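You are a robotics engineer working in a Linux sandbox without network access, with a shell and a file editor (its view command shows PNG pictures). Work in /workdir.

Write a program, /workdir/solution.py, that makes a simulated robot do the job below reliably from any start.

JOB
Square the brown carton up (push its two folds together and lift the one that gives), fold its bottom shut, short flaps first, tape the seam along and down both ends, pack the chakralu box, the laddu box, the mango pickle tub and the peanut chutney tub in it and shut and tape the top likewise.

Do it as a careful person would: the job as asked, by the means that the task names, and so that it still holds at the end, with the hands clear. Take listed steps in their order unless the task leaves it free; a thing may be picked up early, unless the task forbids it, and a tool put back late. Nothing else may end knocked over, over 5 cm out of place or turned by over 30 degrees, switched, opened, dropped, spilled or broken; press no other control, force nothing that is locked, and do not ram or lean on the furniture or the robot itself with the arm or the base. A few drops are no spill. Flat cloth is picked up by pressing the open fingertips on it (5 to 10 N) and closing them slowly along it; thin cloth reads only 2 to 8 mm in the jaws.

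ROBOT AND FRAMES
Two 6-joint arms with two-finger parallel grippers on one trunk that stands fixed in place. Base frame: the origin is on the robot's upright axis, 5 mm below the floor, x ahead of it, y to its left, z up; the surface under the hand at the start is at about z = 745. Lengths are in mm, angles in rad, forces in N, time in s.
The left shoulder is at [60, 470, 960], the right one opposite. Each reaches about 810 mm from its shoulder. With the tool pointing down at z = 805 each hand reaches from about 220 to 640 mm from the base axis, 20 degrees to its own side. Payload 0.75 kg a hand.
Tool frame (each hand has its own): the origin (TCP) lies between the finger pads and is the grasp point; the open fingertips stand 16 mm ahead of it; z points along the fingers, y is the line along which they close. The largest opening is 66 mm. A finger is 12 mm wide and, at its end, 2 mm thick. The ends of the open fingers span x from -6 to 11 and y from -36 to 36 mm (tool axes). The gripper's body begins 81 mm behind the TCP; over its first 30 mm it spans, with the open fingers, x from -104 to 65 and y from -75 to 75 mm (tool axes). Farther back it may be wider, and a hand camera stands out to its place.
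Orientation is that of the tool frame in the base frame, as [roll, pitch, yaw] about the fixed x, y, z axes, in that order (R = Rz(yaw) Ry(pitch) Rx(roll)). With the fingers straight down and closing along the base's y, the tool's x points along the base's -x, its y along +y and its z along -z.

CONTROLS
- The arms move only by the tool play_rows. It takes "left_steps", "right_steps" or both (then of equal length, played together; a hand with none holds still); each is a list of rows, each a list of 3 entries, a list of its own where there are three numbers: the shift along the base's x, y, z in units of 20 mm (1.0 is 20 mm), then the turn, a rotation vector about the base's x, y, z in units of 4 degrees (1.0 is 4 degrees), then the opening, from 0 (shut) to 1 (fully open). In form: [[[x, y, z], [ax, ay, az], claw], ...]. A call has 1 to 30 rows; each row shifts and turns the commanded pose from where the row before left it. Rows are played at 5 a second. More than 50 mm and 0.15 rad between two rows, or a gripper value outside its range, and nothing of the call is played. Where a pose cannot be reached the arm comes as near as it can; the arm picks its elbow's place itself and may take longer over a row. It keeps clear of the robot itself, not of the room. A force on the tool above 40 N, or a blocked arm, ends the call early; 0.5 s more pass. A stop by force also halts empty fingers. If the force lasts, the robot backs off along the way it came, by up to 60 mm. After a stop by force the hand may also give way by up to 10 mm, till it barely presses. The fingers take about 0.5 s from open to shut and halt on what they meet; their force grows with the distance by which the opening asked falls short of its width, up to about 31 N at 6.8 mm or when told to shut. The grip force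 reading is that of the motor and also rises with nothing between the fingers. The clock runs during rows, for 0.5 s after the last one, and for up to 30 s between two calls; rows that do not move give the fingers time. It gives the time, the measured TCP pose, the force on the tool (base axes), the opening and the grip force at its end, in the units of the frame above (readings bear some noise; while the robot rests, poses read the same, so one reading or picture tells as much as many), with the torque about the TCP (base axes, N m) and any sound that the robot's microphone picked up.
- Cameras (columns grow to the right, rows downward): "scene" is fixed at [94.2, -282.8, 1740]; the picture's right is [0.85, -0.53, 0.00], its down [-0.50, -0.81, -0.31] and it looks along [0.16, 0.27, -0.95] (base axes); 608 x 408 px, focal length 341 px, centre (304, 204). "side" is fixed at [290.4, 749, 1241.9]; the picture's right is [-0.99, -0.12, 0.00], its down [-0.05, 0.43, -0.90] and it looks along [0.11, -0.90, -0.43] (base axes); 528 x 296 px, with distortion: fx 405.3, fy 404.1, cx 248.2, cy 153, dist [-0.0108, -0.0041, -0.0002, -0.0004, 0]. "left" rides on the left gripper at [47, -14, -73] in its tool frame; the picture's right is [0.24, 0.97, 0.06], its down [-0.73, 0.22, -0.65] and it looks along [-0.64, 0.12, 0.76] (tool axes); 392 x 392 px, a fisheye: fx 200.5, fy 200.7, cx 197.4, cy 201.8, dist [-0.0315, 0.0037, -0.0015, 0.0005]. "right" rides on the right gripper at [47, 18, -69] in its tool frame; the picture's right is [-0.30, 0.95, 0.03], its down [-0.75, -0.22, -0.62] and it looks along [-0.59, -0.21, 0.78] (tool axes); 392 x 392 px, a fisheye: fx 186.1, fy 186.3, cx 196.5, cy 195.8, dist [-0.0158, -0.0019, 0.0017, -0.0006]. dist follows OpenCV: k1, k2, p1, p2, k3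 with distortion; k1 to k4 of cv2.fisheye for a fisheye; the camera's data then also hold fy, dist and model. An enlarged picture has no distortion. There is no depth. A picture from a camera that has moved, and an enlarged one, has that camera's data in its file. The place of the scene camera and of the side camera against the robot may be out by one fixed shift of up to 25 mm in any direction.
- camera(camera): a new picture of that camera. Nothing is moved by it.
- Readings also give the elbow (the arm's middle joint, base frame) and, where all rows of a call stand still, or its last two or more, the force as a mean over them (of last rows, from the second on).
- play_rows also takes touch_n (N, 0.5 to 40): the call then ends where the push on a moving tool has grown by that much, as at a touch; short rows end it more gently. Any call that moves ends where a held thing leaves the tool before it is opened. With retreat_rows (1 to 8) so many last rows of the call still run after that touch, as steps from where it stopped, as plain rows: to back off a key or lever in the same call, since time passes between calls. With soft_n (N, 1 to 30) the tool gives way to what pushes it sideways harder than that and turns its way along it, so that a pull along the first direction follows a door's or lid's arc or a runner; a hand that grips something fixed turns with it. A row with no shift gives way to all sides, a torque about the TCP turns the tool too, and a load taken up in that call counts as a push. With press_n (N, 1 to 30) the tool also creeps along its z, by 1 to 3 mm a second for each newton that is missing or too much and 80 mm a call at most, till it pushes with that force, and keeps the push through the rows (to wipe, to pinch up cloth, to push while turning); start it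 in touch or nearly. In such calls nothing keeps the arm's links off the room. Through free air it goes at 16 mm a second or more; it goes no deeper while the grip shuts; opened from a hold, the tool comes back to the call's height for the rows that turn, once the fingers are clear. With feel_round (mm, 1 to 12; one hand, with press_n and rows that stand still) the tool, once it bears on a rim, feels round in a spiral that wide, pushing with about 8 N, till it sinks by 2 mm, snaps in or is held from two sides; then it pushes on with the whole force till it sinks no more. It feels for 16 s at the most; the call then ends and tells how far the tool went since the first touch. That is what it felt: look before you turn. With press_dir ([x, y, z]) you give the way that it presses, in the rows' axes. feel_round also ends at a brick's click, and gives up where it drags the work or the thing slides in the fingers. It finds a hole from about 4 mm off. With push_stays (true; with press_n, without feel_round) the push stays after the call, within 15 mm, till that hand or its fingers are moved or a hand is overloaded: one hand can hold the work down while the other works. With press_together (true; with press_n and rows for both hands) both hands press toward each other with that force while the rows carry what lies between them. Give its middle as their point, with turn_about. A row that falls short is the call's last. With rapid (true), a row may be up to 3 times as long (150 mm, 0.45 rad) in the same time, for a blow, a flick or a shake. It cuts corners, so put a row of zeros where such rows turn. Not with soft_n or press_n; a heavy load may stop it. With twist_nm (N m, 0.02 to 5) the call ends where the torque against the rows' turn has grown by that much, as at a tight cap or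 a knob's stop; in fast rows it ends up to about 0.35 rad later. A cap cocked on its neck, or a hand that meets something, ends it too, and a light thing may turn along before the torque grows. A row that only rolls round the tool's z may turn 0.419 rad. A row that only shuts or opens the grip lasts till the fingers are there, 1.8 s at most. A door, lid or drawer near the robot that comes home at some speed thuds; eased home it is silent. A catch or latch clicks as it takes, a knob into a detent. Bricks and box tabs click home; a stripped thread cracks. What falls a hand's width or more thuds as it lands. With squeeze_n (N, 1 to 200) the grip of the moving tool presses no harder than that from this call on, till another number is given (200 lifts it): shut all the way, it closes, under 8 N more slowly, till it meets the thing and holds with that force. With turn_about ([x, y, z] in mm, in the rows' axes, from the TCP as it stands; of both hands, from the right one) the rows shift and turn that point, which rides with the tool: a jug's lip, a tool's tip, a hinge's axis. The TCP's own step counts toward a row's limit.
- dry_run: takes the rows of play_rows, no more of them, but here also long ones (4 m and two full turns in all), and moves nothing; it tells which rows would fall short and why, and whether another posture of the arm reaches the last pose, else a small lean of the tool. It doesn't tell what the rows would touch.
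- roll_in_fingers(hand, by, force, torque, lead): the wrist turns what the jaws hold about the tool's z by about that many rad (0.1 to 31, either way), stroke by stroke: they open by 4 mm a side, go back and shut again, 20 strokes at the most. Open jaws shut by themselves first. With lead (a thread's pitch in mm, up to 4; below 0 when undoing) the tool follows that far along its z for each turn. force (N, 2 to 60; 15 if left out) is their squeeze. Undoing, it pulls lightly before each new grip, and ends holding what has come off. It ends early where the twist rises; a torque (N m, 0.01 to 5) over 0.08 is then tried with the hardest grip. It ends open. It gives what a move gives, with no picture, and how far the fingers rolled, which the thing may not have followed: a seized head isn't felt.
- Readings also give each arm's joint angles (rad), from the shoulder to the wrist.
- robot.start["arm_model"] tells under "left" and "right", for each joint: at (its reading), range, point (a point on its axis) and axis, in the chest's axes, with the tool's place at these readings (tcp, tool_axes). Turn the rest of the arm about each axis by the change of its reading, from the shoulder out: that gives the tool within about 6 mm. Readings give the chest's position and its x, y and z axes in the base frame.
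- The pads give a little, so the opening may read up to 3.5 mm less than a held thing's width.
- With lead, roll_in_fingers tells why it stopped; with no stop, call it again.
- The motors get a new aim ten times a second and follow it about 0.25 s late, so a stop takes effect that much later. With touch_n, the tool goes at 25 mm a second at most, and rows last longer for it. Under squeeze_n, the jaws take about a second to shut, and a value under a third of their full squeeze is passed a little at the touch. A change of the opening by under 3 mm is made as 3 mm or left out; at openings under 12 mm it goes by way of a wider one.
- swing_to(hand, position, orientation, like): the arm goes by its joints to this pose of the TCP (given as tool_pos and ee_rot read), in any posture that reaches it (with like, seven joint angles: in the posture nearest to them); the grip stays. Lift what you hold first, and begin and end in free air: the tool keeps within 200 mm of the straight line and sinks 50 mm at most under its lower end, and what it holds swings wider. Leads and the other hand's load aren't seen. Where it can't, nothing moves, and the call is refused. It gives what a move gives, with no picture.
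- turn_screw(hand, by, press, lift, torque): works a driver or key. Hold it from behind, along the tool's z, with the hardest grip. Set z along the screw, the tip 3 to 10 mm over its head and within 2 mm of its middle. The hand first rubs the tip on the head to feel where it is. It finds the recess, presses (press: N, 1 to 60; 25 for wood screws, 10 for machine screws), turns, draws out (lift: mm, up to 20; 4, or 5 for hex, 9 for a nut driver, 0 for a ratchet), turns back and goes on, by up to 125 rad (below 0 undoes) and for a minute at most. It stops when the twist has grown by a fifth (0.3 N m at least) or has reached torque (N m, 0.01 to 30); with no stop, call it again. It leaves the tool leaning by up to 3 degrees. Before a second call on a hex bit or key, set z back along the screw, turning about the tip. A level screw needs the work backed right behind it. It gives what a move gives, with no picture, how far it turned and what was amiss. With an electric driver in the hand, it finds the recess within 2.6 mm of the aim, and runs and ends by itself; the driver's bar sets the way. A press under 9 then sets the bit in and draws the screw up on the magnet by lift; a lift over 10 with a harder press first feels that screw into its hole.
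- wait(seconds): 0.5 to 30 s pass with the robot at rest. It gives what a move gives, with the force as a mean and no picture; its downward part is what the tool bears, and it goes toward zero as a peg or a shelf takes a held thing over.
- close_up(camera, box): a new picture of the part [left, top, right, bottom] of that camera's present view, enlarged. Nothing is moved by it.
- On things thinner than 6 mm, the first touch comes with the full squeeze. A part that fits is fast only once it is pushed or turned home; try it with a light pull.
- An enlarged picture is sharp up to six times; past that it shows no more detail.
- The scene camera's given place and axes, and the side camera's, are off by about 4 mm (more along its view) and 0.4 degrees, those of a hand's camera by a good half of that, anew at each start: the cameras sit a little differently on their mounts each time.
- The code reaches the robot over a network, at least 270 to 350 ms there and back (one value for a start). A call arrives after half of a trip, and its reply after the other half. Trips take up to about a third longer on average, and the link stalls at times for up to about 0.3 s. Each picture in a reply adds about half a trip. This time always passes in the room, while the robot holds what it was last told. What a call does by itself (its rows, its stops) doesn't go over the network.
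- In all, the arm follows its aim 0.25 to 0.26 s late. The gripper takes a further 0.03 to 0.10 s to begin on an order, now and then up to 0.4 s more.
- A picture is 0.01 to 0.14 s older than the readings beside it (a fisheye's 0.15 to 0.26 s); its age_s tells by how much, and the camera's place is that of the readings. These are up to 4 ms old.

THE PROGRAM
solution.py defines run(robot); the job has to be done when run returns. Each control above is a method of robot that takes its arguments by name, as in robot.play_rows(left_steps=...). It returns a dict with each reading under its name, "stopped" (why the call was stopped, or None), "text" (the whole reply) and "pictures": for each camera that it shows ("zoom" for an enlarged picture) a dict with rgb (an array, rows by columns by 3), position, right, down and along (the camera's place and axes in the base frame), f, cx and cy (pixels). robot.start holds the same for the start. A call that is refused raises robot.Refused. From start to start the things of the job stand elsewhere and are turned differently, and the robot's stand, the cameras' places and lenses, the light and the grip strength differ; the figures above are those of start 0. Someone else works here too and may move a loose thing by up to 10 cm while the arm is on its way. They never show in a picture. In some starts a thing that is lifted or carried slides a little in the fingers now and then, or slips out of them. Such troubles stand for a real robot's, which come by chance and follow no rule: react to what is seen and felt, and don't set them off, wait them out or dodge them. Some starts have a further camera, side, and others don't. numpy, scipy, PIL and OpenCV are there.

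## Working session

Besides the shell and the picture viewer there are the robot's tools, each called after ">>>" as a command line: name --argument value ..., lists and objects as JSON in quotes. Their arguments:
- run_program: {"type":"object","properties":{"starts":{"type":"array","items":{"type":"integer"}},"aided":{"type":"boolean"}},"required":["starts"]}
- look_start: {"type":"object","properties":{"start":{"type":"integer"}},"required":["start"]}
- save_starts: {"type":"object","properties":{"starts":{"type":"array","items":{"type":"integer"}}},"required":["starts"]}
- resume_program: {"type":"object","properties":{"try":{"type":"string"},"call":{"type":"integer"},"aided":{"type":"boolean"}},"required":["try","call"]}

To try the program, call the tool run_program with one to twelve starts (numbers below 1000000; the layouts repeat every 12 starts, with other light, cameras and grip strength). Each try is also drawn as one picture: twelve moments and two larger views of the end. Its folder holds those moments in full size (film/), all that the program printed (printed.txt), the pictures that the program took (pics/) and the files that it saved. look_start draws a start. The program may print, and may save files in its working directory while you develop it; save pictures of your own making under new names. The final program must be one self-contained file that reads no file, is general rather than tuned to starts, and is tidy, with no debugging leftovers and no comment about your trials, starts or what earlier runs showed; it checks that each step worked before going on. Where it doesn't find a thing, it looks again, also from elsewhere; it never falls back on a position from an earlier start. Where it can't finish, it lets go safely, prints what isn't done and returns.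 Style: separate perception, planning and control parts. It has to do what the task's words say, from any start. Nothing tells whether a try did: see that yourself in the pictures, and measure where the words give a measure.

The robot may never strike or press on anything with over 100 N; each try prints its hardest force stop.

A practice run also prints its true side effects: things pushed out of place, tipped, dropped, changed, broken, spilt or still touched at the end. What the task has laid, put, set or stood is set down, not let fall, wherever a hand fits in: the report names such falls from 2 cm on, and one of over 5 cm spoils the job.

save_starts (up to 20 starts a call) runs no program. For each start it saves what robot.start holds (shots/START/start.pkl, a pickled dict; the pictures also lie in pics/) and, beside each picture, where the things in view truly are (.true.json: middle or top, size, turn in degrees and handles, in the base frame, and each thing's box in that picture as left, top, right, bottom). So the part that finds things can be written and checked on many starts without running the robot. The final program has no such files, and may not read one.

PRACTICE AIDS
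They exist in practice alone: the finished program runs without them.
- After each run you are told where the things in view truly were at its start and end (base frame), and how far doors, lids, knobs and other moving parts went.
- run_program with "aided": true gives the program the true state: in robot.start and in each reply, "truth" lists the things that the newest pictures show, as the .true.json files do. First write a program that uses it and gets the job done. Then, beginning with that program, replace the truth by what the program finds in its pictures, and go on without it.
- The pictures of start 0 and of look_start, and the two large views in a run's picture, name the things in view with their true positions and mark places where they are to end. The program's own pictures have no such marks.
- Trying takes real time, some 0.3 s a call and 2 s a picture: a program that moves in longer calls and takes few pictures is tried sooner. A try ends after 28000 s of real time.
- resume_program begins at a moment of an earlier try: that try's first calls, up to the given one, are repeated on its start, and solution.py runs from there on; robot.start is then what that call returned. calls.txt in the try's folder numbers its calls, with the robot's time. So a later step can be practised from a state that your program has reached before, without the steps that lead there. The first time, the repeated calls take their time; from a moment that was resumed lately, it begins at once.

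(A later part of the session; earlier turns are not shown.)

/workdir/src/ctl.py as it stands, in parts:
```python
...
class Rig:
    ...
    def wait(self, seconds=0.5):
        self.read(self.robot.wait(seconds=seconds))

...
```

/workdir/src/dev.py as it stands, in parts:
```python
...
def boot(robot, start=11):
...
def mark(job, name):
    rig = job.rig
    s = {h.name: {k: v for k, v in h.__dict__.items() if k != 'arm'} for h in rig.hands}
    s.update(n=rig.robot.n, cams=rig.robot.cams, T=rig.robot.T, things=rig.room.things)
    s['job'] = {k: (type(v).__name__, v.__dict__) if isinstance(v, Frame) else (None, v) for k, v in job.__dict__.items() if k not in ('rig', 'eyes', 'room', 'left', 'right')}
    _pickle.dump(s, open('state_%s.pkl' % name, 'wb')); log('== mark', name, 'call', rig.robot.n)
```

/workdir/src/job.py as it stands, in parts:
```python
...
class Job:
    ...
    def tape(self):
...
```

```bash
cd /workdir; cat src/kin.py src/cam.py src/model.py src/plan.py
```

```text
import itertools
import math
import numpy as np
import cv2
from scipy.spatial.transform import Rotation

HANDS = ('left', 'right')
UP = np.array([0.0, 0.0, 1.0])


def vec(*a):
    return np.array(a, float)


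def unit(v):
    v = np.asarray(v, float)
    return v / np.linalg.norm(v)


def rot(axis, deg):
    return Rotation.from_rotvec(unit(axis) * math.radians(deg)).as_matrix()


def rotvec(R):
    return Rotation.from_matrix(R).as_rotvec()


def from_rotvec(w):
    return Rotation.from_rotvec(w).as_matrix()


def tool_axes(pointing, closing):
    z = unit(pointing)
    y = unit(np.asarray(closing, float) - z * np.dot(z, closing))
    return np.column_stack([np.cross(y, z), y, z])


def _ry(a):
    c, s = math.cos(a), math.sin(a)
    return np.array([[c, 0, s], [0, 1, 0], [-s, 0, c]])


def _rz(a):
    c, s = math.cos(a), math.sin(a)
    return np.array([[c, -s, 0], [s, c, 0], [0, 0, 1]])


class Arm:
    UPPER, CRANK, FORE, HAND = 305.9, 0.1965, 300.0, 200.0
    LOW = np.array([-3.054, -1.815, 0.035, -3.054, -1.832, -3.054])
    HIGH = np.array([3.054, 1.221, 3.106, 3.054, 2.199, 3.054])

    def __init__(self, hand):
        self.side = 1.0 if hand == 'left' else -1.0
        self.shoulder = vec(60, 470 * self.side, 959.8)
        s = -self.side
        self.signs = vec(s, 1, 1, s, 1, s)

    def chain(self, q):
        a = np.asarray(q) * self.signs
        R1 = _rz(a[0])
        elbow = self.shoulder + R1 @ _ry(a[1] + self.CRANK)[:, 2] * self.UPPER
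        R3 = R1 @ _ry(a[1] + a[2])
        wrist = elbow + R3[:, 2] * self.FORE
        R4 = R3 @ _rz(a[3])
        R = R4 @ _ry(a[4]) @ _rz(a[5])
        points = [self.shoulder, self.shoulder, elbow, wrist, wrist, wrist]
        axes = np.array([UP, R1[:, 1], R1[:, 1], R3[:, 2], R4[:, 1], R[:, 2]]) * self.signs[:, None]
        return wrist + R[:, 2] * self.HAND, R, np.array(points), axes

    def frames(self, q):
        """Tool places, tool axes and elbow places for many postures at once."""
        a = q * self.signs
        upper = Rotation.from_euler('ZY', np.column_stack([a[:, 0], a[:, 1] + self.CRANK]))
        fore = Rotation.from_euler('ZY', np.column_stack([a[:, 0], a[:, 1] + a[:, 2]]))
        R = (fore * Rotation.from_euler('ZYZ', a[:, 3:])).as_matrix()
        elbow = self.shoulder + upper.apply(UP * self.UPPER)
        return elbow + fore.apply(UP * self.FORE) + R[:, :, 2] * self.HAND, R, elbow

    def fk(self, q):
        return self.chain(q)[:2]

    def jacobian(self, q):
        p, _, points, axes = self.chain(q)
        return np.vstack([np.cross(axes, p - points).T, axes.T])

    def gravity(self, q):
        """Torque (N m) of the arm's own weight about each joint."""
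        _, R, points, axes = self.chain(q)
        torque = np.zeros(6)
        for weight, centre, n in ((7.85, (points[1] + 2 * points[2]) / 3, 2), (6.87, (points[2] + points[3]) / 2, 3), (8.83, points[3] + R @ vec(-12, 0, 90), 6)):
            torque[:n] += (np.cross(centre - points, -UP * weight / 1000) * axes).sum(1)[:n]
        return torque

    def carrying(self, q, centre, weight):
        """Torque (N m) about each joint of a weight (N) at this place in the tool's frame."""
        p, R, points, axes = self.chain(q)
        return (np.cross(p + R @ centre - points, -UP * weight / 1000) * axes).sum(1)

    def solutions(self, p, R):
        w = p - R[:, 2] * self.HAND - self.shoulder
        d = np.linalg.norm(w)
        c = (d * d - self.UPPER ** 2 - self.FORE ** 2) / (2 * self.UPPER * self.FORE)
        if abs(c) > 1:
            return []
        bend = math.acos(c)
        a0 = math.atan2(w[1], w[0])
        lean = math.atan2(math.hypot(w[0], w[1]), w[2]) - math.atan2(self.FORE * math.sin(bend), self.UPPER + self.FORE * c)
        a1, a2 = lean - self.CRANK, bend + self.CRANK
        M = (_rz(a0) @ _ry(a1 + a2)).T @ R
        out = []
        for s in (1, -1):
            a4 = s * math.acos(np.clip(M[2, 2], -1, 1))
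            out.append(vec(a0, a1, a2, math.atan2(s * M[1, 2], s * M[0, 2]), a4, math.atan2(s * M[2, 1], -s * M[2, 0])) * self.signs)
        return out

    def margin(self, q):
        return float(min((q - self.LOW).min(), (self.HIGH - q).min()))

    def ik(self, p, R, near):
        sols = self.solutions(p, R)
        if not sols:
            return None
        sols = [near + (q - near + np.pi) % (2 * np.pi) - np.pi for q in sols]
        return min(sols, key=lambda q: np.abs(q - near).sum())


def joints_of(reply, hand):
    return np.delete(np.array(reply[hand + '_joint angles'], float), 2)


def pose_of(reply, hand):
    return np.array(reply[hand + '_tool_pos'], float), Rotation.from_euler('xyz', reply[hand + '_ee_rot']).as_matrix()
class View:
    def __init__(self, pic):
        self.rgb = pic.get('rgb')
        self.origin = np.array(pic['position'], float)
        u, _, vt = np.linalg.svd(np.column_stack([pic['right'], pic['down'], pic['along']]))
        self.axes = u @ vt
        self.f = vec(pic['f'], pic.get('fy', pic['f']))
        self.c = vec(pic['cx'], pic['cy'])
        self.model = pic.get('model')
        self.dist = np.array(pic.get('dist', []), float)

    def project(self, points):
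        d = (np.asarray(points, float) - self.origin) @ self.axes
        k = self.dist
        if self.model == 'fisheye':
            r = np.maximum(np.hypot(d[..., 0], d[..., 1]), 1e-9)
            t = np.arctan2(r, d[..., 2])
            t2 = t * t
            xy = d[..., :2] * (t * (1 + t2 * (k[0] + t2 * (k[1] + t2 * (k[2] + t2 * k[3])))) / r)[..., None]
        else:
            xy = d[..., :2] / np.maximum(d[..., 2:], 1e-3)
            if len(k):
                r2 = np.minimum((xy ** 2).sum(-1, keepdims=True), 2.0)
                xy = xy * (1 + r2 * (k[0] + r2 * k[1]))
        return xy * self.f + self.c

    def rays(self, pixels):
        xy = (np.asarray(pixels, float) - self.c) / self.f
        k = self.dist
        if self.model == 'fisheye':
            r = np.maximum(np.linalg.norm(xy, axis=-1, keepdims=True), 1e-9)
            t = r.copy()
            for _ in range(6):
                t2 = t * t
                t = r / (1 + t2 * (k[0] + t2 * (k[1] + t2 * (k[2] + t2 * k[3]))))
            d = np.concatenate([xy / r * np.sin(t), np.cos(t)], -1)
        else:
            if len(k):
                r2 = (xy ** 2).sum(-1, keepdims=True)
                xy = xy / (1 + r2 * (k[0] + r2 * k[1]))
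            d = np.concatenate([xy, np.ones_like(xy[..., :1])], -1)
            d /= np.linalg.norm(d, axis=-1, keepdims=True)
        return d @ self.axes.T

    def on_level(self, pixels, z):
        d = self.rays(pixels)
        return self.origin + d * ((z - self.origin[2]) / d[..., 2:])
LENGTH, WIDTH, CARD, FLAP, SLOT = 220.0, 150.0, 3.6, 76.0, 3.0
LONG_HINGE, SHORT_HINGE = 50.5, 46.5


def carton_panels(skew, flaps):
    """Panels (centre, axes, half sizes) in the carton's frame: x along the long walls, z towards the bottom.
    Walls go round as long, short, long, short; flaps[0] are those at the +z end, flaps[1] those at the -z end."""
    c, s = math.cos(math.radians(skew)), math.sin(math.radians(skew))
    a, b = vec(LENGTH, 0, 0), vec(WIDTH * c, WIDTH * s, 0)
    corners = [(-a - b) / 2, (a - b) / 2, (a + b) / 2, (b - a) / 2]
    walls, ends = [], [[], []]
    for k in range(4):
        p, q = corners[k], corners[(k + 1) % 4]
        size = WIDTH if k % 2 else LENGTH
        along = (q - p) / size
        out = vec(along[1], -along[0], 0)
        middle = (p + q) / 2 + out * CARD / 2
        hinge = SHORT_HINGE if k % 2 else LONG_HINGE
        walls.append((middle, np.column_stack([along, UP, out]), vec(size / 2, hinge, CARD / 2)))
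        for e, sign in enumerate((1, -1)):
            t = math.radians(flaps[e][k])
            span = sign * UP * math.cos(t) - out * math.sin(t)
            face = sign * UP * math.sin(t) + out * math.cos(t)
            ends[e].append((middle + sign * hinge * UP + span * FLAP / 2, np.column_stack([along, span, face]), vec(size / 2 - SLOT, FLAP / 2, CARD / 2)))
    return tuple(np.array(x) for x in zip(*(walls + ends[0] + ends[1])))


def first_hit(origin, dirs, boxes):
    """Distance along each ray to the nearest box, and that box's number."""
    centre, axes, half = boxes
    o = np.einsum('bi,bij->bj', origin - centre, axes)
    d = np.einsum('ni,bij->nbj', dirs, axes)
    d = np.where(np.abs(d) < 1e-9, 1e-9, d)
    t0, t1 = (-half - o) / d, (half - o) / d
    near, far = np.minimum(t0, t1).max(-1), np.maximum(t0, t1).min(-1)
    t = np.where((near <= far) & (far > 0), near, np.inf)
    return t.min(1), t.argmin(1)


def edge_samples(half, step):
    """Points along the long edges of every panel: panel number, place and direction in the panel's frame."""
    index, place, direction = [], [], []
    for k, h in enumerate(half):
        for a in (0, 1):
            n = max(2, int(2 * h[a] / step))
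            for t in (np.arange(n) + 0.5) / n * 2 - 1:
                for side in (-1, 1):
                    for face in (-1, 1):
                        p = vec(0, 0, face)
                        p[a], p[1 - a] = t, side
                        index.append(k)
                        place.append(p * h)
                        direction.append(np.eye(3)[a])
    return np.array(index), np.array(place), np.array(direction)


def sample(image, uv):
    uv = np.asarray(uv, np.float32) - 0.5
    return cv2.remap(image, uv[..., 0], uv[..., 1], cv2.INTER_LINEAR, borderMode=cv2.BORDER_CONSTANT)
def box(centre, axes, half):
    return np.asarray(centre, float)[None], np.asarray(axes, float)[None], np.asarray(half, float)[None]


def join(*groups):
    return tuple(np.concatenate(x) for x in zip(*groups))


def box_distance(points, boxes):
    """Signed distance from each point to the nearest of the boxes."""
    centre, axes, half = boxes
    d = np.abs((points @ axes.transpose(1, 0, 2).reshape(3, -1)).reshape(points.shape[:-1] + (-1, 3)) - np.einsum('bi,bij->bj', centre, axes)) - half
    return (np.linalg.norm(np.maximum(d, 0), axis=-1) + np.minimum(d.max(-1), 0)).min(-1)


def gripper_balls(side, width):
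    """The gripper as balls (x, y, z, radius) in the tool's frame."""
    fingers = ((12, 0, 5, 3.5, 1.5), (3, -3, 8, 5, 3.5), (-10, -6, 10, 7, 6.5), (-26, -9, 12, 10.5, 10), (-46, -14, 16, 14.5, 14), (-66, -14, 16, 14.5, 14))
    balls = [(x, s * (width / 2 + y), z, r) for z, x0, x1, r, y in fingers for x in (x0, x1) for s in (-1, 1)]
    balls += [(x, y, -87, 16) for x in (-14, 14) for y in (-61, -37, -12, 12, 37, 61)]
    balls += [(x, y, z, 17) for x, z in ((-97, -112), (-76, -121)) for y in (-8, 8)]
    balls += [(50, -16 * side, -77, 16), (-48, 0, -125, 18), (0, 0, -120, 33), (0, 0, -155, 35), (0, 0, -195, 35)]
    return np.array(balls, float)


class Room:
    """What the arms have to keep clear of, and ways round it."""
    MARGIN = 14.0

    def __init__(self, hands):
        self.hands = hands
        self.things = {'base': box((0, 0, 790), np.eye(3), (195, 700, 95))}
        self.random = np.random.default_rng(0)

    @staticmethod
    def body(hand, q, grip=None):
        """Centres (postures x balls x 3) and radii of the balls that make up an arm and its load."""
        tcp, R, elbow = hand.arm.frames(np.atleast_2d(q))
        balls = np.vstack([gripper_balls(hand.arm.side, max(hand.width, 66 * hand.grip) if grip is None else 66 * grip), hand.cargo])
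        wrist = tcp - R[:, :, 2] * Arm.HAND
        links = [wrist + (elbow - wrist) * t for t in (0.12, 0.26, 0.4, 0.55, 0.7, 0.85, 1.0)] + [elbow + (hand.arm.shoulder - elbow) * t for t in (0.2, 0.4)]
        centres = np.concatenate([tcp[:, None] + balls[:, :3] @ R.transpose(0, 2, 1), np.stack(links, 1)], 1)
        return centres + hand.base, np.r_[balls[:, 3], [40.0] * len(links)]

    def clearance(self, hand, q, skip=(), grip=None, other=None):
        """Least distance, for each posture, to the things not skipped and to the other arm."""
        centres, radii = self.body(hand, q, grip)
        gap = box_distance(centres, join(*[b for name, b in self.things.items() if name not in skip]))
        if 'arm' not in skip:
            mate = self.hands[hand is self.hands[0]]
            there, sizes = self.body(mate, mate.aim if other is None else other)
            square = (centres ** 2).sum(-1)[:, :, None] + (there ** 2).sum(-1)[:, None] - 2 * centres @ there.transpose(0, 2, 1)
            gap = np.minimum(gap, (np.sqrt(np.maximum(square, 0)) - sizes).min(-1) - 8)
        gap = (gap - radii).min(-1)
        if hand.level:
            gap = np.minimum(gap, 55 - 100 * np.abs(hand.arm.frames(np.atleast_2d(q))[1][:, 2, 2]))
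        return gap

    def follow(self, hand, poses, q):
        """Joint angles along straight moves through the poses, or None if the arm cannot make them."""
        path = [q]
        for a, b in zip(poses, poses[1:]):
            w = rotvec(b[1] @ a[1].T)
            n = max(1, math.ceil(max(np.linalg.norm(b[0] - a[0]) / 20, np.linalg.norm(w) / 0.1)))
            for k in range(1, n + 1):
                q = hand.solve(a[0] + (b[0] - a[0]) * k / n, from_rotvec(w * k / n) @ a[1], path[-1])
                if q is None or np.abs(q - path[-1]).max() > 0.45 or abs(q[4]) < 0.12:
                    return None
                path.append(q)

    def postures(self, hand, poses):
        """Every way for the arm to pass through the poses."""
        first = [q for q in hand.arm.solutions(poses[0][0] - hand.base, poses[0][1]) if hand.arm.margin(q - hand.offset) > 0.05]
        return [path for path in (self.follow(hand, poses, q) for q in first) if path is not None]

    def choose(self, hand, build, options, skip=('carton',), judge=None):
        """Of the options (arguments of build, with their costs) the one whose poses the arm passes best, and its way through them."""
        best = None
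        for option, cost in sorted(options.items(), key=lambda item: item[1]):
            if best and best[0] > 22 - cost:
                break
            poses = build(*option)
            for path in self.postures(hand, poses):
                grip = poses[0][2]
                gap = judge(path) if judge else min(self.clearance(hand, path, skip + ('arm',), grip).min(), self.clearance(hand, path[0], (), grip).min())
                ease = min(0.35, min(hand.arm.margin(q) for q in path), np.abs(path[:, 4]).min(), path[:, 2].min() - 0.6)
                score = min(gap, 12) + 30 * ease - 0.5 * np.abs(path[0] - hand.aim).sum() - cost
                if best is None or score > best[0]:
                    best = score, option, path, gap, ease
        if best is None:
            raise Failed('the %s hand cannot reach %s' % (hand.name, np.round(poses[-1][0])))
        log('choose', hand.name, best[1], 'gap %.0f ease %.2f' % best[3:], np.degrees(best[2][0]).round(), np.degrees(best[2][-1]).round())
        return best[1], best[2]

    def route(self, hand, goal):
        """Corners of a free way through the joints' space from the present aim to the goal."""
        start = hand.aim
        ends = np.minimum(self.clearance(hand, np.array([start, goal])) - 1.0, self.MARGIN)
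        weight = vec(600, 600, 450, 200, 220, 120)

        def free(a, b):
            q = np.linspace(a, b, 2 + int(np.linalg.norm((b - a) * weight) / 15))
            near = np.array([np.linalg.norm((q - end) * weight, axis=1) for end in (start, goal)])
            need = np.minimum((ends[:, None] + 0.1 * near).min(0), self.MARGIN)
            return all((self.clearance(hand, q[k::3]) >= need[k::3]).all() for k in range(min(3, len(q))))

        def shorten(path):
            out = [path[0]]
            while len(path) > 1:
                k = next((k for k in range(len(path) - 1, 1, -1) if free(path[0], path[k])), 1)
                path = path[k:]
                out.append(path[0])
            return out

        if free(start, goal):
            return [goal]
        low = np.maximum(np.minimum(start, goal) - vec(0.5, 0.8, 0.6, 0.5, 0.6, 0.4), np.maximum(Arm.LOW + 0.12, vec(-9, -0.9, 0.5, -9, -9, -9)))
        high = np.minimum(np.maximum(start, goal) + vec(0.3, 0.1, 0.6, 0.5, 0.6, 0.4), np.minimum(Arm.HIGH - 0.12, vec(9, 9, 2.6, 9, 9, 9)))
        trees = [[(start, None)], [(goal, None)]]
        for _ in range(600):
            target = self.random.uniform(low, high)
            reached = 0
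            for tree in trees:
                node = min(tree, key=lambda n: np.linalg.norm((n[0] - target) * weight))
                for part in (1.0, 0.4, 0.15):
                    q = node[0] + (target - node[0]) * part
                    if free(node[0], q):
                        tree.append((q, node))
                        reached += part == 1.0
                        break
            if reached == 2:
                halves = [[], []]
                for half, tree in zip(halves, trees):
                    node = tree[-1]
                    while node:
                        half.append(node[0])
                        node = node[1]
                path = shorten(halves[0][::-1] + halves[1][1:])
                for _ in range(2):
                    path = shorten([a + (b - a) * k / 4 for a, b in zip(path, path[1:]) for k in range(4)] + [path[-1]])[::-1]
                return path[1:]
        raise Failed('no free way for the %s arm' % hand.name)
```

```bash
cd /workdir; cat src/dev.py src/truth.py src/e1.py go.sh mk.sh last.sh tr.py fake.py; cat src/e_sq.py src/e_out.py src/e_shift.py
```

```text
import pickle as _pickle, sys as _sys, time as _time, traceback as _tb
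np.set_printoptions(precision=1, suppress=True, linewidth=200)
_LOG = open('log.txt', 'w')
def log(*a):
    print(*a, file=_LOG); _LOG.flush()
class Spy:
    """development wrapper: records every call and reply"""
    def __init__(self, robot, n=0):
        self._r = robot; self.start = robot.start; self.Refused = robot.Refused; self.n = n
        self.f = open('calls.pkl', 'wb'); self.T = {}; self.seen(robot.start); self.dump('start', {}, robot.start)
    def seen(self, r):
        self.fresh = set()
        for t in r.get('truth', []) or []:
            k = t['name'].replace('brown carton ', ''); self.T[k] = t; self.fresh.add(k)
    def dump(self, name, kw, r):
        d = {k: v for k, v in r.items() if k != 'pictures'}
        d['pictures'] = {c: {a: b for a, b in p.items() if a != 'rgb'} for c, p in r.get('pictures', {}).items()}
        _pickle.dump((self.n, name, kw, d), self.f); self.f.flush()
    def __getattr__(self, name):
        fn = getattr(self._r, name)
        def call(**kw):
            self.n += 1
            try:
                r = fn(**kw)
            except self.Refused as e:
                log('#%d REFUSED' % self.n, name, e); raise
            self.seen(r); self.dump(name, kw, r)
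            extra = [l for l in r['text'].split('\n') if not l.startswith(('left_', 'right_', 'chest', 't:', 'taken')) and 'joints allow' not in l and 'of its own' not in l]
            if extra: log('#%d' % self.n, name, ' | '.join(extra))
            return r
        return call
def zoom(robot, cam, p, half):
    c = robot.cams.get(cam) if cam in ('scene', 'side') else None
    if c is None:
        c = robot.camera(camera=cam)['pictures'][cam]
        c = {k: v for k, v in c.items() if k != 'rgb'} | {'shape': c['rgb'].shape}
        if cam in ('scene', 'side'): robot.cams[cam] = c
    v = View(c); u = v.project(p); r = half * v.f[0] / np.linalg.norm(p - v.origin); H, W = c['shape'][:2]
    box = [int(max(0, u[0] - r)), int(max(0, u[1] - r)), int(min(W, u[0] + r)), int(min(H, u[1] + r))]
    try:
        return View(robot.close_up(camera=cam, box=box)['pictures']['zoom'])
    except robot.Refused:
        return None
def tshow(robot, *names):
    for n in names:
        t = robot.T.get(n)
        if t: log('   ', n, '' if n in robot.fresh else '(old)', *[f'{k} {v}' for k, v in t.items() if k in ('centre', 'yaw', 'tilt', 'handles', 'now')])
def cshow(robot):
    T = robot.T; t = T.get('brown carton', {})
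    g = lambda n: ('%d' % T[n]['now'] + ('' if n in robot.fresh else '?')) if n in T else '-'
    log('    carton', '' if 'brown carton' in robot.fresh else '(old)', t.get('centre'), t.get('yaw'), t.get('tilt'), 'walls', g('left wall'), g('back wall'),
        *[e + ' ' + ' '.join(g(f'{s} {e} flap') for s in ('front', 'right', 'back', 'left')) for e in ('bottom', 'top')])
def show(rig, tag='', *hands):
    for h in hands or rig.hands:
        p, R = h.pose; pc, Rc = h.goal
        log('#%d' % rig.robot.n, tag, h.name[0], p, 'err', p - pc, np.degrees(rotvec(R @ Rc.T)), 'F', h.force, 'w', h.width)
CAL = {11: dict(table=741.8, left=([0, -.1, .3, .1, -1.2, -3.6], [-4, -1.1, .2]), right=([.1, -.6, 0, .7, -.9, 1.4], [-1.6, -2.5, -2.7]))}
STATE = None
def boot(robot, start=11):
    robot = Spy(robot); robot.cams = {}; rig = Rig(robot); job = Job(rig, Eyes(rig))
    if STATE:
        import base64
        s = _pickle.loads(base64.b64decode(STATE))
        for h in rig.hands: h.__dict__.update(s[h.name])
        robot.n = s['n']; robot.cams = s['cams']; robot.T = s['T'] | robot.T
        for k, (cls, d) in s.get('job', {}).items():
            if cls: o = object.__new__(globals()[cls]); o.__dict__.update(d); d = o
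            setattr(job, k, d)
    else:
        for h in rig.hands:
            h.offset = np.radians(CAL[start][h.name][0]); h.base = np.array(CAL[start][h.name][1]); h.aim = h.joints + h.offset
        for c, p in robot.start['pictures'].items():
            if c in ('scene', 'side'): robot.cams[c] = {k: v for k, v in p.items() if k != 'rgb'} | {'shape': p['rgb'].shape}
    job.table = CAL[start]['table']; furnish(rig, job.table)
    if STATE and 'things' in s: rig.room.things = s['things']
    return robot, rig, job
def furnish(rig, table):
    T = rig.robot.T; W = rig.room.things
    W['table'] = box((600, 0, table - 50), np.eye(3), (500, 900, 50))
    for n in ('chakralu box', 'laddu box', 'mango pickle tub', 'peanut chutney tub'):
        if n in T: W[n] = box(T[n]['centre'], rot(UP, T[n]['yaw']), np.array(T[n]['size']) / 2)
    t = T['red tape gun']; W['gun'] = Gun(t['centre'], rot(UP, t['yaw'])).solids()
    t = T.get('carton leaflet', dict(centre=[776, 136, 874], yaw=-88))
    W['leaflet'] = box(t['centre'], rot(UP, t['yaw']) @ rot((1, 0, 0), 54), (210, 165, 5))
def mark(job, name):
    rig = job.rig
    s = {h.name: {k: v for k, v in h.__dict__.items() if k != 'arm'} for h in rig.hands}
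    s.update(n=rig.robot.n, cams=rig.robot.cams, T=rig.robot.T, things=rig.room.things)
    s['job'] = {k: (type(v).__name__, v.__dict__) if isinstance(v, Frame) else (None, v) for k, v in job.__dict__.items() if k not in ('rig', 'eyes', 'room', 'left', 'right')}
    _pickle.dump(s, open('state_%s.pkl' % name, 'wb')); log('== mark', name, 'call', rig.robot.n)
class Eyes:
    """aided stand-in"""
    def __init__(self, rig):
        self.rig = rig; self.robot = rig.robot
    def carton(self, expect, cam='scene'):
        zoom(self.robot, cam, expect.origin + 30 * UP, 200)
        T = self.robot.T; P = []; Q = []
        S = ('front', 'right', 'back', 'left')
        fl = np.array([[T.get(f'{s} {e} flap', {}).get('now', 0) for s in S] for e in ('bottom', 'top')], float)
        skew = T['left wall']['now'] if 'left wall' in self.robot.fresh else T['right wall']['now']
        a = carton_panels(skew, fl)[0]
        for k, n in enumerate(['brown carton', 'right wall', 'back wall', 'left wall'] + [f'{s} {e} flap' for e in ('bottom', 'top') for s in S]):
            if n in self.robot.fresh: P.append(a[k]); Q.append(T[n]['centre'])
        P = np.array(P); Q = np.array(Q, float)
        F = Rotation.align_vectors(Q - Q.mean(0), P - P.mean(0))[0].as_matrix(); c = Q.mean(0) - F @ P.mean(0)
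        if F[:, 2] @ expect.axes[:, 2] < 0:
            F = F @ rot((1, 0, 0), 180); skew = 180 - skew; fl = fl[::-1][:, [2, 1, 0, 3]]
        out = Carton(c, F, skew, fl)
        log('#%d carton' % self.robot.n, c, 'az %.1f' % out.yaw, 'up', np.round(F[2], 2).tolist(), 'skew %.0f' % skew, np.round(fl).astype(int).tolist(), 'n', len(P))
        return out
    def gun(self):
        zoom(self.robot, 'scene', np.array(self.robot.T['red tape gun']['centre']), 200)
        t = self.robot.T['red tape gun']; log('   gun', t['centre'], t['yaw'], t.get('tilt'))
        return Gun(t['centre'], rot(UP, t['yaw']))
    def good(self, name):
        zoom(self.robot, 'scene', np.array(self.robot.T[name]['centre']), 100)
        t = self.robot.T[name]; log('  ', name, t['centre'], t['yaw'], t['size'], t.get('tilt'), '' if name in self.robot.fresh else 'old')
        return Good(t['centre'], t['yaw'], t['size'], 'tub' in name)
def run(robot):
    robot = Spy(robot); rig = Rig(robot); R = rig.right; R.grip = 0
    rig.wait(3)
    r = robot.swing_to(**{'hand': 'right', 'position': [630.4028002724148, -379.94478000966603, 1059.8577626674175], 'orientation': [-2.5625863948241885, 1.2180522787852102, -2.2516203503777654], 'like': [0.09355012021563522, 0.2107229177412459, 0.0, 1.819689532069938, -0.9400209367212075, -0.2151995813078135, 0.6723680092650781]})
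    log(r['t'], r['right_gripper_width'])
    rig.wait(3)
#!/bin/bash
# go.sh RUN STATE CALL : builds the experiment on a saved state and checks it on the stand-in
cd /workdir; ST=runs/$1/state_$2.pkl ./mk.sh ${PARTS:-kin cam model plan things ctl job dev truth e1} && python3 fake.py $1 $3 2>&1 | tail -4; grep choose /tmp/fk/log.txt
#!/bin/bash
# [ST=runs/x/state_y.pkl] mk.sh part... : concatenates src parts into solution.py (ST embeds a saved state for resume_program)
cd /workdir; : > solution.py; for f in "$@"; do cat src/$f.py >> solution.py; printf '\n\n' >> solution.py; done
if [ -n "$ST" ]; then echo "STATE = '$(base64 -w0 $ST)'" >> solution.py; fi
python3 -m py_compile solution.py
#!/bin/bash
# last.sh [cols scale count] : log and picture montage of the newest run
cd /workdir; R=$(ls -dt runs/* | head -1); echo $R; grep -v ^choose $R/log.txt | cut -c1-260; tail -5 $R/printed.txt
python3 mont.py ${1:-3} ${2:-1} $(ls $R/pics/*.png | grep -v /000_ | tail -${3:-24})
# per-call truth of carton and gun roller in a run
from tl import *
exec(open('src/model.py').read())
S=('front','right','back','left')
def carton(T):
    fl=np.array([[T.get(f'{s} {e} flap',{}).get('now',0) for s in S] for e in('bottom','top')],float)
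    sk=[T[k]['now'] for k in('left wall','right wall') if k in T]
    if not sk: return None
    a=carton_panels(sk[0],fl)[0]; P=[];Q=[]
    for k,n in enumerate(['brown carton','right wall','back wall','left wall']+[f'{s} {e} flap' for e in('bottom','top') for s in S]):
        if n in T: P.append(a[k]);Q.append(T[n]['centre'])
    P=np.array(P);Q=np.array(Q,float)
    F=Rotation.align_vectors(Q-Q.mean(0),P-P.mean(0))[0].as_matrix(); c=Q.mean(0)-F@P.mean(0)
    if F[2,2]<0: F=F@rot((1,0,0),180); fl=fl[::-1][:,[2,1,0,3]]
    return c,F,fl
if __name__=='__main__':
  for n,name,kw,r in calls(sys.argv[1] if len(sys.argv)>1 else lastrun()):
    T={t['name'].replace('brown carton ',''):t for t in r.get('truth') or []}
    g=T.get('red tape gun'); C=carton(T)
    if not(g and C) or name not in('play_rows','start'): continue
    c,F,fl=C; gc=np.array(g['centre']); h=np.array(g['handles'][0])
    from scipy.optimize import least_squares
    A=lambda x: rot(UP,x[0])@rot((0,1,0),x[1])@rot((1,0,0),x[2])
    az=math.degrees(math.atan2(F[1,0],F[0,0]))
    x=least_squares(lambda x:np.r_[gc+A(x)@vec(-93.7,-17.7,0)-h,(x[0]-g['yaw'])*1,np.degrees(np.arccos(A(x)[2,2]))-g['tilt']],[g['yaw'],65,90+g['yaw']-az]).x
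    G=F.T@A(x); ro=F.T@(gc-c)+G@vec(141.5,-50.5,2)
    print(n,c,'az %.1f'%az,np.round(fl[0]),'roller',ro,'axis yaw %.1f tilt %.1f pitch %.1f'%(np.degrees(G[0,2]),np.degrees(G[2,2]),np.degrees(math.atan2(-G[2,0],G[0,0]))),r.get('heard') or '')
# kinematics-only stand-in for the robot: python3 fake.py RUN CALL  (catches reach errors and typos before a real try)
import sys, os, pickle, numpy as np
from tl import calls
run, call = sys.argv[1], int(sys.argv[2])
C = [c for c in calls('runs/' + run) if c[0] <= call]
last = [c[3] for c in C if 'left_tool_pos' in c[3]][-1]
truth = {}
for c in C:
    for t in c[3].get('truth') or []: truth[t['name']] = t
os.makedirs('/tmp/fk', exist_ok=True); os.chdir('/tmp/fk')
G = {}; exec(compile(open('/workdir/solution.py').read(), 'solution.py', 'exec'), G)
Rot = G['Rotation']
class Fake:
    class Refused(Exception): pass
    def __init__(s):
        s.r = dict(last, stopped=None, text='', truth=list(truth.values())); s.start = dict(s.r)
        s.start['pictures'] = {k: dict(p, rgb=np.zeros((400, 600, 3), np.uint8)) for k, p in last.get('pictures', {}).items()}
        s.h = {h: G['Hand'](h, s.r) for h in G['HANDS']}
        s.told = {h: s.h[h].told for h in s.h}
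        if G.get('STATE'):
            import base64; st = pickle.loads(base64.b64decode(G['STATE'])); s.told = {h: st[h]['told'] for h in s.h}
    def put(s, h, near=None):
        H = s.h[h]; q = H.arm.ik(*s.told[h], G['joints_of'](s.r, h) if near is None else near)
        if q is None or H.arm.margin(q) < 0: print('OUT OF REACH', h, s.told[h][0]); return
        q = q + H.SAG_PER_NM * H.arm.gravity(q); p, R = H.arm.fk(q)
        s.r.update({h + '_tool_pos': p, h + '_ee_rot': Rot.from_matrix(R).as_euler('xyz'), h + '_joint angles': np.insert(q, 2, 0)})
    def play_rows(s, **kw):
        for h in s.h:
            for d, w, g in kw.get(h + '_steps', []):
                p, R = s.told[h]; s.told[h] = p + np.array(d) * 20, Rot.from_rotvec(np.radians(w) * 4).as_matrix() @ R
                s.put(h); s.r[h + '_gripper_width'] = 66 * g
        return dict(s.r)
    def swing_to(s, hand, position, orientation, like):
        s.told[hand] = np.array(position), Rot.from_euler('xyz', orientation).as_matrix(); s.put(hand, np.delete(like, 2)); return dict(s.r)
    def wait(s, **kw): return dict(s.r)
    def camera(s, camera, **kw):
        p = dict(rgb=np.zeros((400, 400, 3), np.uint8), position=[0, 0, 2000], right=[1, 0, 0], down=[0, -1, 0], along=[0, 0, -1], f=300, cx=200, cy=200)
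        return dict(text='', pictures={camera: p, 'zoom': p}, truth=s.r['truth'])
    close_up = camera
G['Eyes'].carton = lambda self, e, *a: e
import time; t0=time.time()
G['run'](Fake()); print('%.1f s' % (time.time()-t0)); print('fake ok')
def run(robot):
    robot, rig = boot(robot); L, Rt = rig.hands
    F = rot(UP, -79.4); o = vec(446, 51, 741.8); u, v = F[:, 0], F[:, 1]
    dz = {-1: 0.35, 1: 2.96}
    def tip(pu, pz, side, lean=30):
        d = -side * u * math.sin(math.radians(lean)) - UP * math.cos(math.radians(lean))
        R = tool_axes(d, -u)
        return o + u * pu - 15 * v + UP * (pz + dz[side]) - d * 16, R, 0.0
    def where(tag):
        log(tag, *[x for h, s in ((L, -1), (Rt, 1)) for x in (F.T @ (h.pose[0] + 16 * h.pose[1][:, 2] - o) - UP * dz[s], h.force)])
    def look(tag):
        where(tag); zoom(robot, 'side', o + u * 50 + 70 * UP, 170); cshow(robot)
    rig.move({L: tip(-128, 80, -1), Rt: tip(274, 80, 1)})
    zl, zr = 2, 7.5
    rig.move({L: tip(-128, zl, -1), Rt: tip(274, zr, 1)}, speed=60)
    rig.arrive({L: tip(-116, zl, -1), Rt: tip(265, zr, 1)}, speed=20, within=0.5); where('level')
    rig.move({L: tip(-108, zl, -1), Rt: tip(255, zr, 1)}, speed=20); where('touch')
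    rig.move({L: tip(-95, zl, -1), Rt: tip(232, zr + 12, 1)}, speed=20); where('squeezed')
    def arc(t, down=0):
        s = np.interp(t, [5, 20, 50, 80], [28, 16, 6, 0]); a = math.radians(t)
        return tip(shift(t) + 110 + 150 * math.cos(a) + 1.5 - s, 150 * math.sin(a) + 3 - down, 1)
    shift = lambda t: np.interp(t, [30, 80], [0, 60])
    def stop(t):
        return tip(shift(t) - 111 + np.interp(t, [5, 20, 50, 80], [16, 8, 2, 0]), zl, -1, np.interp(t, [30, 80], [30, 37]))
    ts = np.arange(10, 86, 5)
    rig.trace({Rt: [arc(a) for a in ts], L: [stop(a) for a in ts]}, speed=40); look('arc 85')
    rig.move({Rt: arc(85, 18)}, speed=40); where('pressed')
    rig.trace({L: [tip(-90, 30, -1), tip(-220, 120, -1)]}); look('left off')
    mark(rig, 'sq')
    rig.trace({Rt: [arc(a, np.interp(a, [95, 115], [18, 6])) for a in range(90, 126, 5)]}, speed=40); look('125')
    rig.trace({Rt: [arc(a, -6) for a in (125, 120, 115, 110, 105, 100)] + [arc(100, -30)]}, speed=30); look('off')
    rig.wait(10); look('later')
    mark(rig, 'open')
def run(robot):
    robot, rig = boot(robot); L, Rt = rig.hands
    def look(cam='side'):
        zoom(robot, cam, vec(425, -70, 920), 190); return true_carton(rig)
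    c, F = look('scene'); F = rot(UP, math.degrees(math.atan2(F[1, 0], F[0, 0]))); at, gun = helpers(c, F)
    S = {L: -1, Rt: 1}
    def short(side, a, gap=0, r=58):
        t = math.radians(a); g = -(1.8 + 2 + gap + np.interp(a, [-50, 0], [0, 20]))
        lean = math.radians(np.interp(a, [-90, 0], [10, 30]))
        return at((side * (111.8 - r * math.sin(t) + g * math.cos(t)), 0, 46.5 + r * math.cos(t) + g * math.sin(t)), (-side * math.sin(lean), 0, -math.cos(lean)), (0, 1, 0), 0.5)
    rig.jaws({L: 0.5, Rt: 0.5})
    for h in S:
        rig.begin(h, [short(S[h], 0, 12, 90), short(S[h], 0, 12)] + [short(S[h], a) for a in range(0, -106, -15)])
    rig.trace({h: [short(S[h], 0, 12)] + [short(S[h], a) for a in range(0, -46, -15)] for h in S}, speed=40); show(rig); look('scene')
    rig.trace({h: [short(S[h], a) for a in range(-60, -106, -15)] for h in S}, speed=40); show(rig); look('scene')
    rig.wait(10); show(rig)
    rig.trace({h: [short(S[h], a) for a in range(-90, 1, 15)] + [short(S[h], 0, 12), short(S[h], 0, 12, 90)] for h in S}, speed=40); look('scene')
    rig.wait(10); look('scene')
    mark(rig, 'out')
def run(robot):
    robot, rig = boot(robot); L, Rt = rig.hands
    def look(cam='side'):
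        zoom(robot, cam, vec(445, -70, 920), 170); return true_carton(rig)
    c, F = look('scene'); F = rot(UP, math.degrees(math.atan2(F[1, 0], F[0, 0]))); at, gun = helpers(c, F)
    S = {L: -1, Rt: 1}
    def side(c, F, s, gap):
        return helpers(c, F)[0]((s * (113.6 + 4 + gap), 0, 10), (-s * 0.64, 0, -0.77), (0, 1, 0), 1.0)
    c1, F1 = vec(420, -65, c[2]), rot(UP, -68)
    for h in S: rig.begin(h, [side(c, F, S[h], 20), side(c, F, S[h], -5), side(c1, F1, S[h], -5), side(c1, F1, S[h], 20)]); rig.jaws({h: 1})
    rig.move({h: side(c, F, S[h], -5) for h in S}, speed=30)
    rig.move({h: side(c1, F1, S[h], -5) for h in S}, speed=30)
    rig.move({h: side(c1, F1, S[h], 20) for h in S}, speed=30)
    c, F = look('scene'); F = rot(UP, math.degrees(math.atan2(F[1, 0], F[0, 0]))); at, gun = helpers(c, F)
    mark(rig, 'tent')
```

View /workdir/start0/pics/000_scene.png

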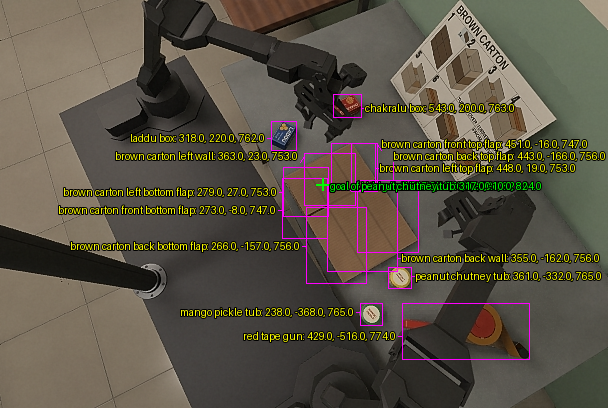

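```bash
cd /workdir; cat > src/e1.py <<'EOF'
def run(robot):
    robot, rig, job = boot(robot)
    rig.wait(1)
    job.tape(); mark(job, 'taped')
EOF
grep choose runs/055_start11/log.txt; ./go.sh 055_start11 armed 92
```

```text
choose right (-1, -14, 30, 0, 0) gap 14 ease 0.28 [   4.   17.  115.    0.   48. -159.] [  34.   37.  110.  -72.  102. -141.]
choose right () gap 28 ease 0.33 [  8.  17. 119. -34. -49.  63.] [  81.   29.   65.   89.  -50. -111.]
0.3 s
fake ok
choose right () gap 28 ease 0.33 [  8.  17. 119. -34. -49.  63.] [  81.   29.   65.   89.  -50. -111.]
choose left (-1,) gap 14 ease 0.20 [ 44.  15. 108.  95.  30.  69.] [38. 50. 49. 49. 78. 88.]
```

>>> resume_program --try "055_start11" --call 92 --aided true

```text
start 11: the program ran to its end; ended at 399 s after 44 calls; force stops 4, the hardest at 40 N; side effects: parcel gun is still touched; picture: runs/058_start11/film.png
truly, at the start (base frame, mm): brown carton middle [446.0, 51.0, 744.0], turned -79.0 degrees; chakralu box middle [569.0, 262.0, 762.0], turned -157.0 degrees; brown carton inside top [402.0, 43.0, 820.0], turned -79.0 degrees; laddu box middle [435.0, 315.0, 760.0], turned -155.0 degrees; mango pickle tub middle [531.0, -264.0, 761.0], turned -56.0 degrees; peanut chutney tub middle [350.0, -313.0, 761.0], turned -83.0 degrees; brown carton back bottom flap middle [386.0, -113.0, 753.0], turned to 0.0 degrees (shut 90.0, open 0.0); brown carton back wall middle [474.0, -96.0, 753.0], turned to 178.0 degrees (shut 90.0, open 0.0); brown carton left bottom flap middle [356.0, 70.0, 750.0], turned to 0.0 degrees (shut 90.0, open 0.0); brown carton front bottom flap middle [359.0, 35.0, 744.0], turned to 0.0 degrees (shut 90.0, open 0.0); brown carton left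 wall middle [440.0, 85.0, 750.0], turned to 2.0 degrees (shut 90.0, open 0.0); brown carton back top flap middle [561.0, -80.0, 753.0], turned to 0.0 degrees (shut 90.0, open 0.0); brown carton left top flap middle [523.0, 101.0, 750.0], turned to 0.0 degrees (shut 90.0, open 0.0); brown carton front top flap middle [533.0, 67.0, 744.0], turned to 0.0 degrees (shut 90.0, open 0.0); red tape gun middle [482.0, -432.0, 771.0], turned -3.0 degrees
truly, at the end (base frame, mm): brown carton middle [374.0, 45.0, 868.0], turned -106.0 degrees; chakralu box middle [569.0, 262.0, 762.0], turned -157.0 degrees; brown carton inside top [448.0, 24.0, 913.0], turned -106.0 degrees; laddu box middle [435.0, 315.0, 760.0], turned -155.0 degrees; mango pickle tub middle [534.0, -264.0, 761.0], turned -56.0 degrees; peanut chutney tub middle [350.0, -313.0, 761.0], turned -83.0 degrees; brown carton front bottom flap middle [403.0, 36.0, 943.0], turned to 51.0 degrees (shut 90.0, open 0.0); brown carton back bottom flap middle [491.0, 5.0, 942.0], turned to 53.1 degrees (shut 90.0, open 0.0); brown carton right bottom flap middle [429.0, -51.0, 916.0], turned to 88.8 degrees (shut 90.0, open 0.0); red tape gun middle [305.0, 121.0, 963.0], turned -68.0 degrees; brown carton left bottom flap middle [466.0, 92.0, 916.0], turned to 88.7 degrees (shut 90.0, open 0.0); brown carton right wall middle [417.0, -87.0, 868.0], turned to 87.4 degrees (shut 90.0, open 0.0); brown carton back wall middle [520.0, -3.0, 868.0], turned to 92.6 degrees (shut 90.0, open 0.0); brown carton left wall middle [478.0, 128.0, 868.0], turned to 87.4 degrees (shut 90.0, open 0.0); brown carton front top flap middle [374.0, 45.0, 779.0], turned to -0.9 degrees (shut 90.0, open 0.0); brown carton right top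 flap middle [417.0, -87.0, 783.0], turned to 0.0 degrees (shut 90.0, open 0.0)
truly, parts that move: brown carton back bottom flap turns from 90 (shut) to 0 (open) degrees: 0 at the start, 0 to 90.3 on the way, 53.1 at the end; brown carton back wall turns from 90 (shut) to 0 (open) degrees: 178 at the start, 89.9 to 178 on the way, 92.6 at the end; brown carton left bottom flap turns from 90 (shut) to 0 (open) degrees: 0 at the start, 0 to 90 on the way, 88.7 at the end; brown carton front bottom flap turns from 90 (shut) to 0 (open) degrees: 0 at the start, 0 to 90.3 on the way, 51 at the end; brown carton left wall turns from 90 (shut) to 0 (open) degrees: 2 at the start, 2 to 90.1 on the way, 87.4 at the end; brown carton back top flap turns from 90 (shut) to 0 (open) degrees: 0 at the start, 0 to 1.9 on the way, 1.3 at the end; brown carton left top flap turns from 90 (shut) to 0 (open) degrees: 0 at the start, 0 to 0 on the way, 0 at the end; brown carton front top flap turns from 90 (shut) to 0 (open) degrees: 0 at the start, -1.2 to 1.4 on the way, -0.9 at the end
```

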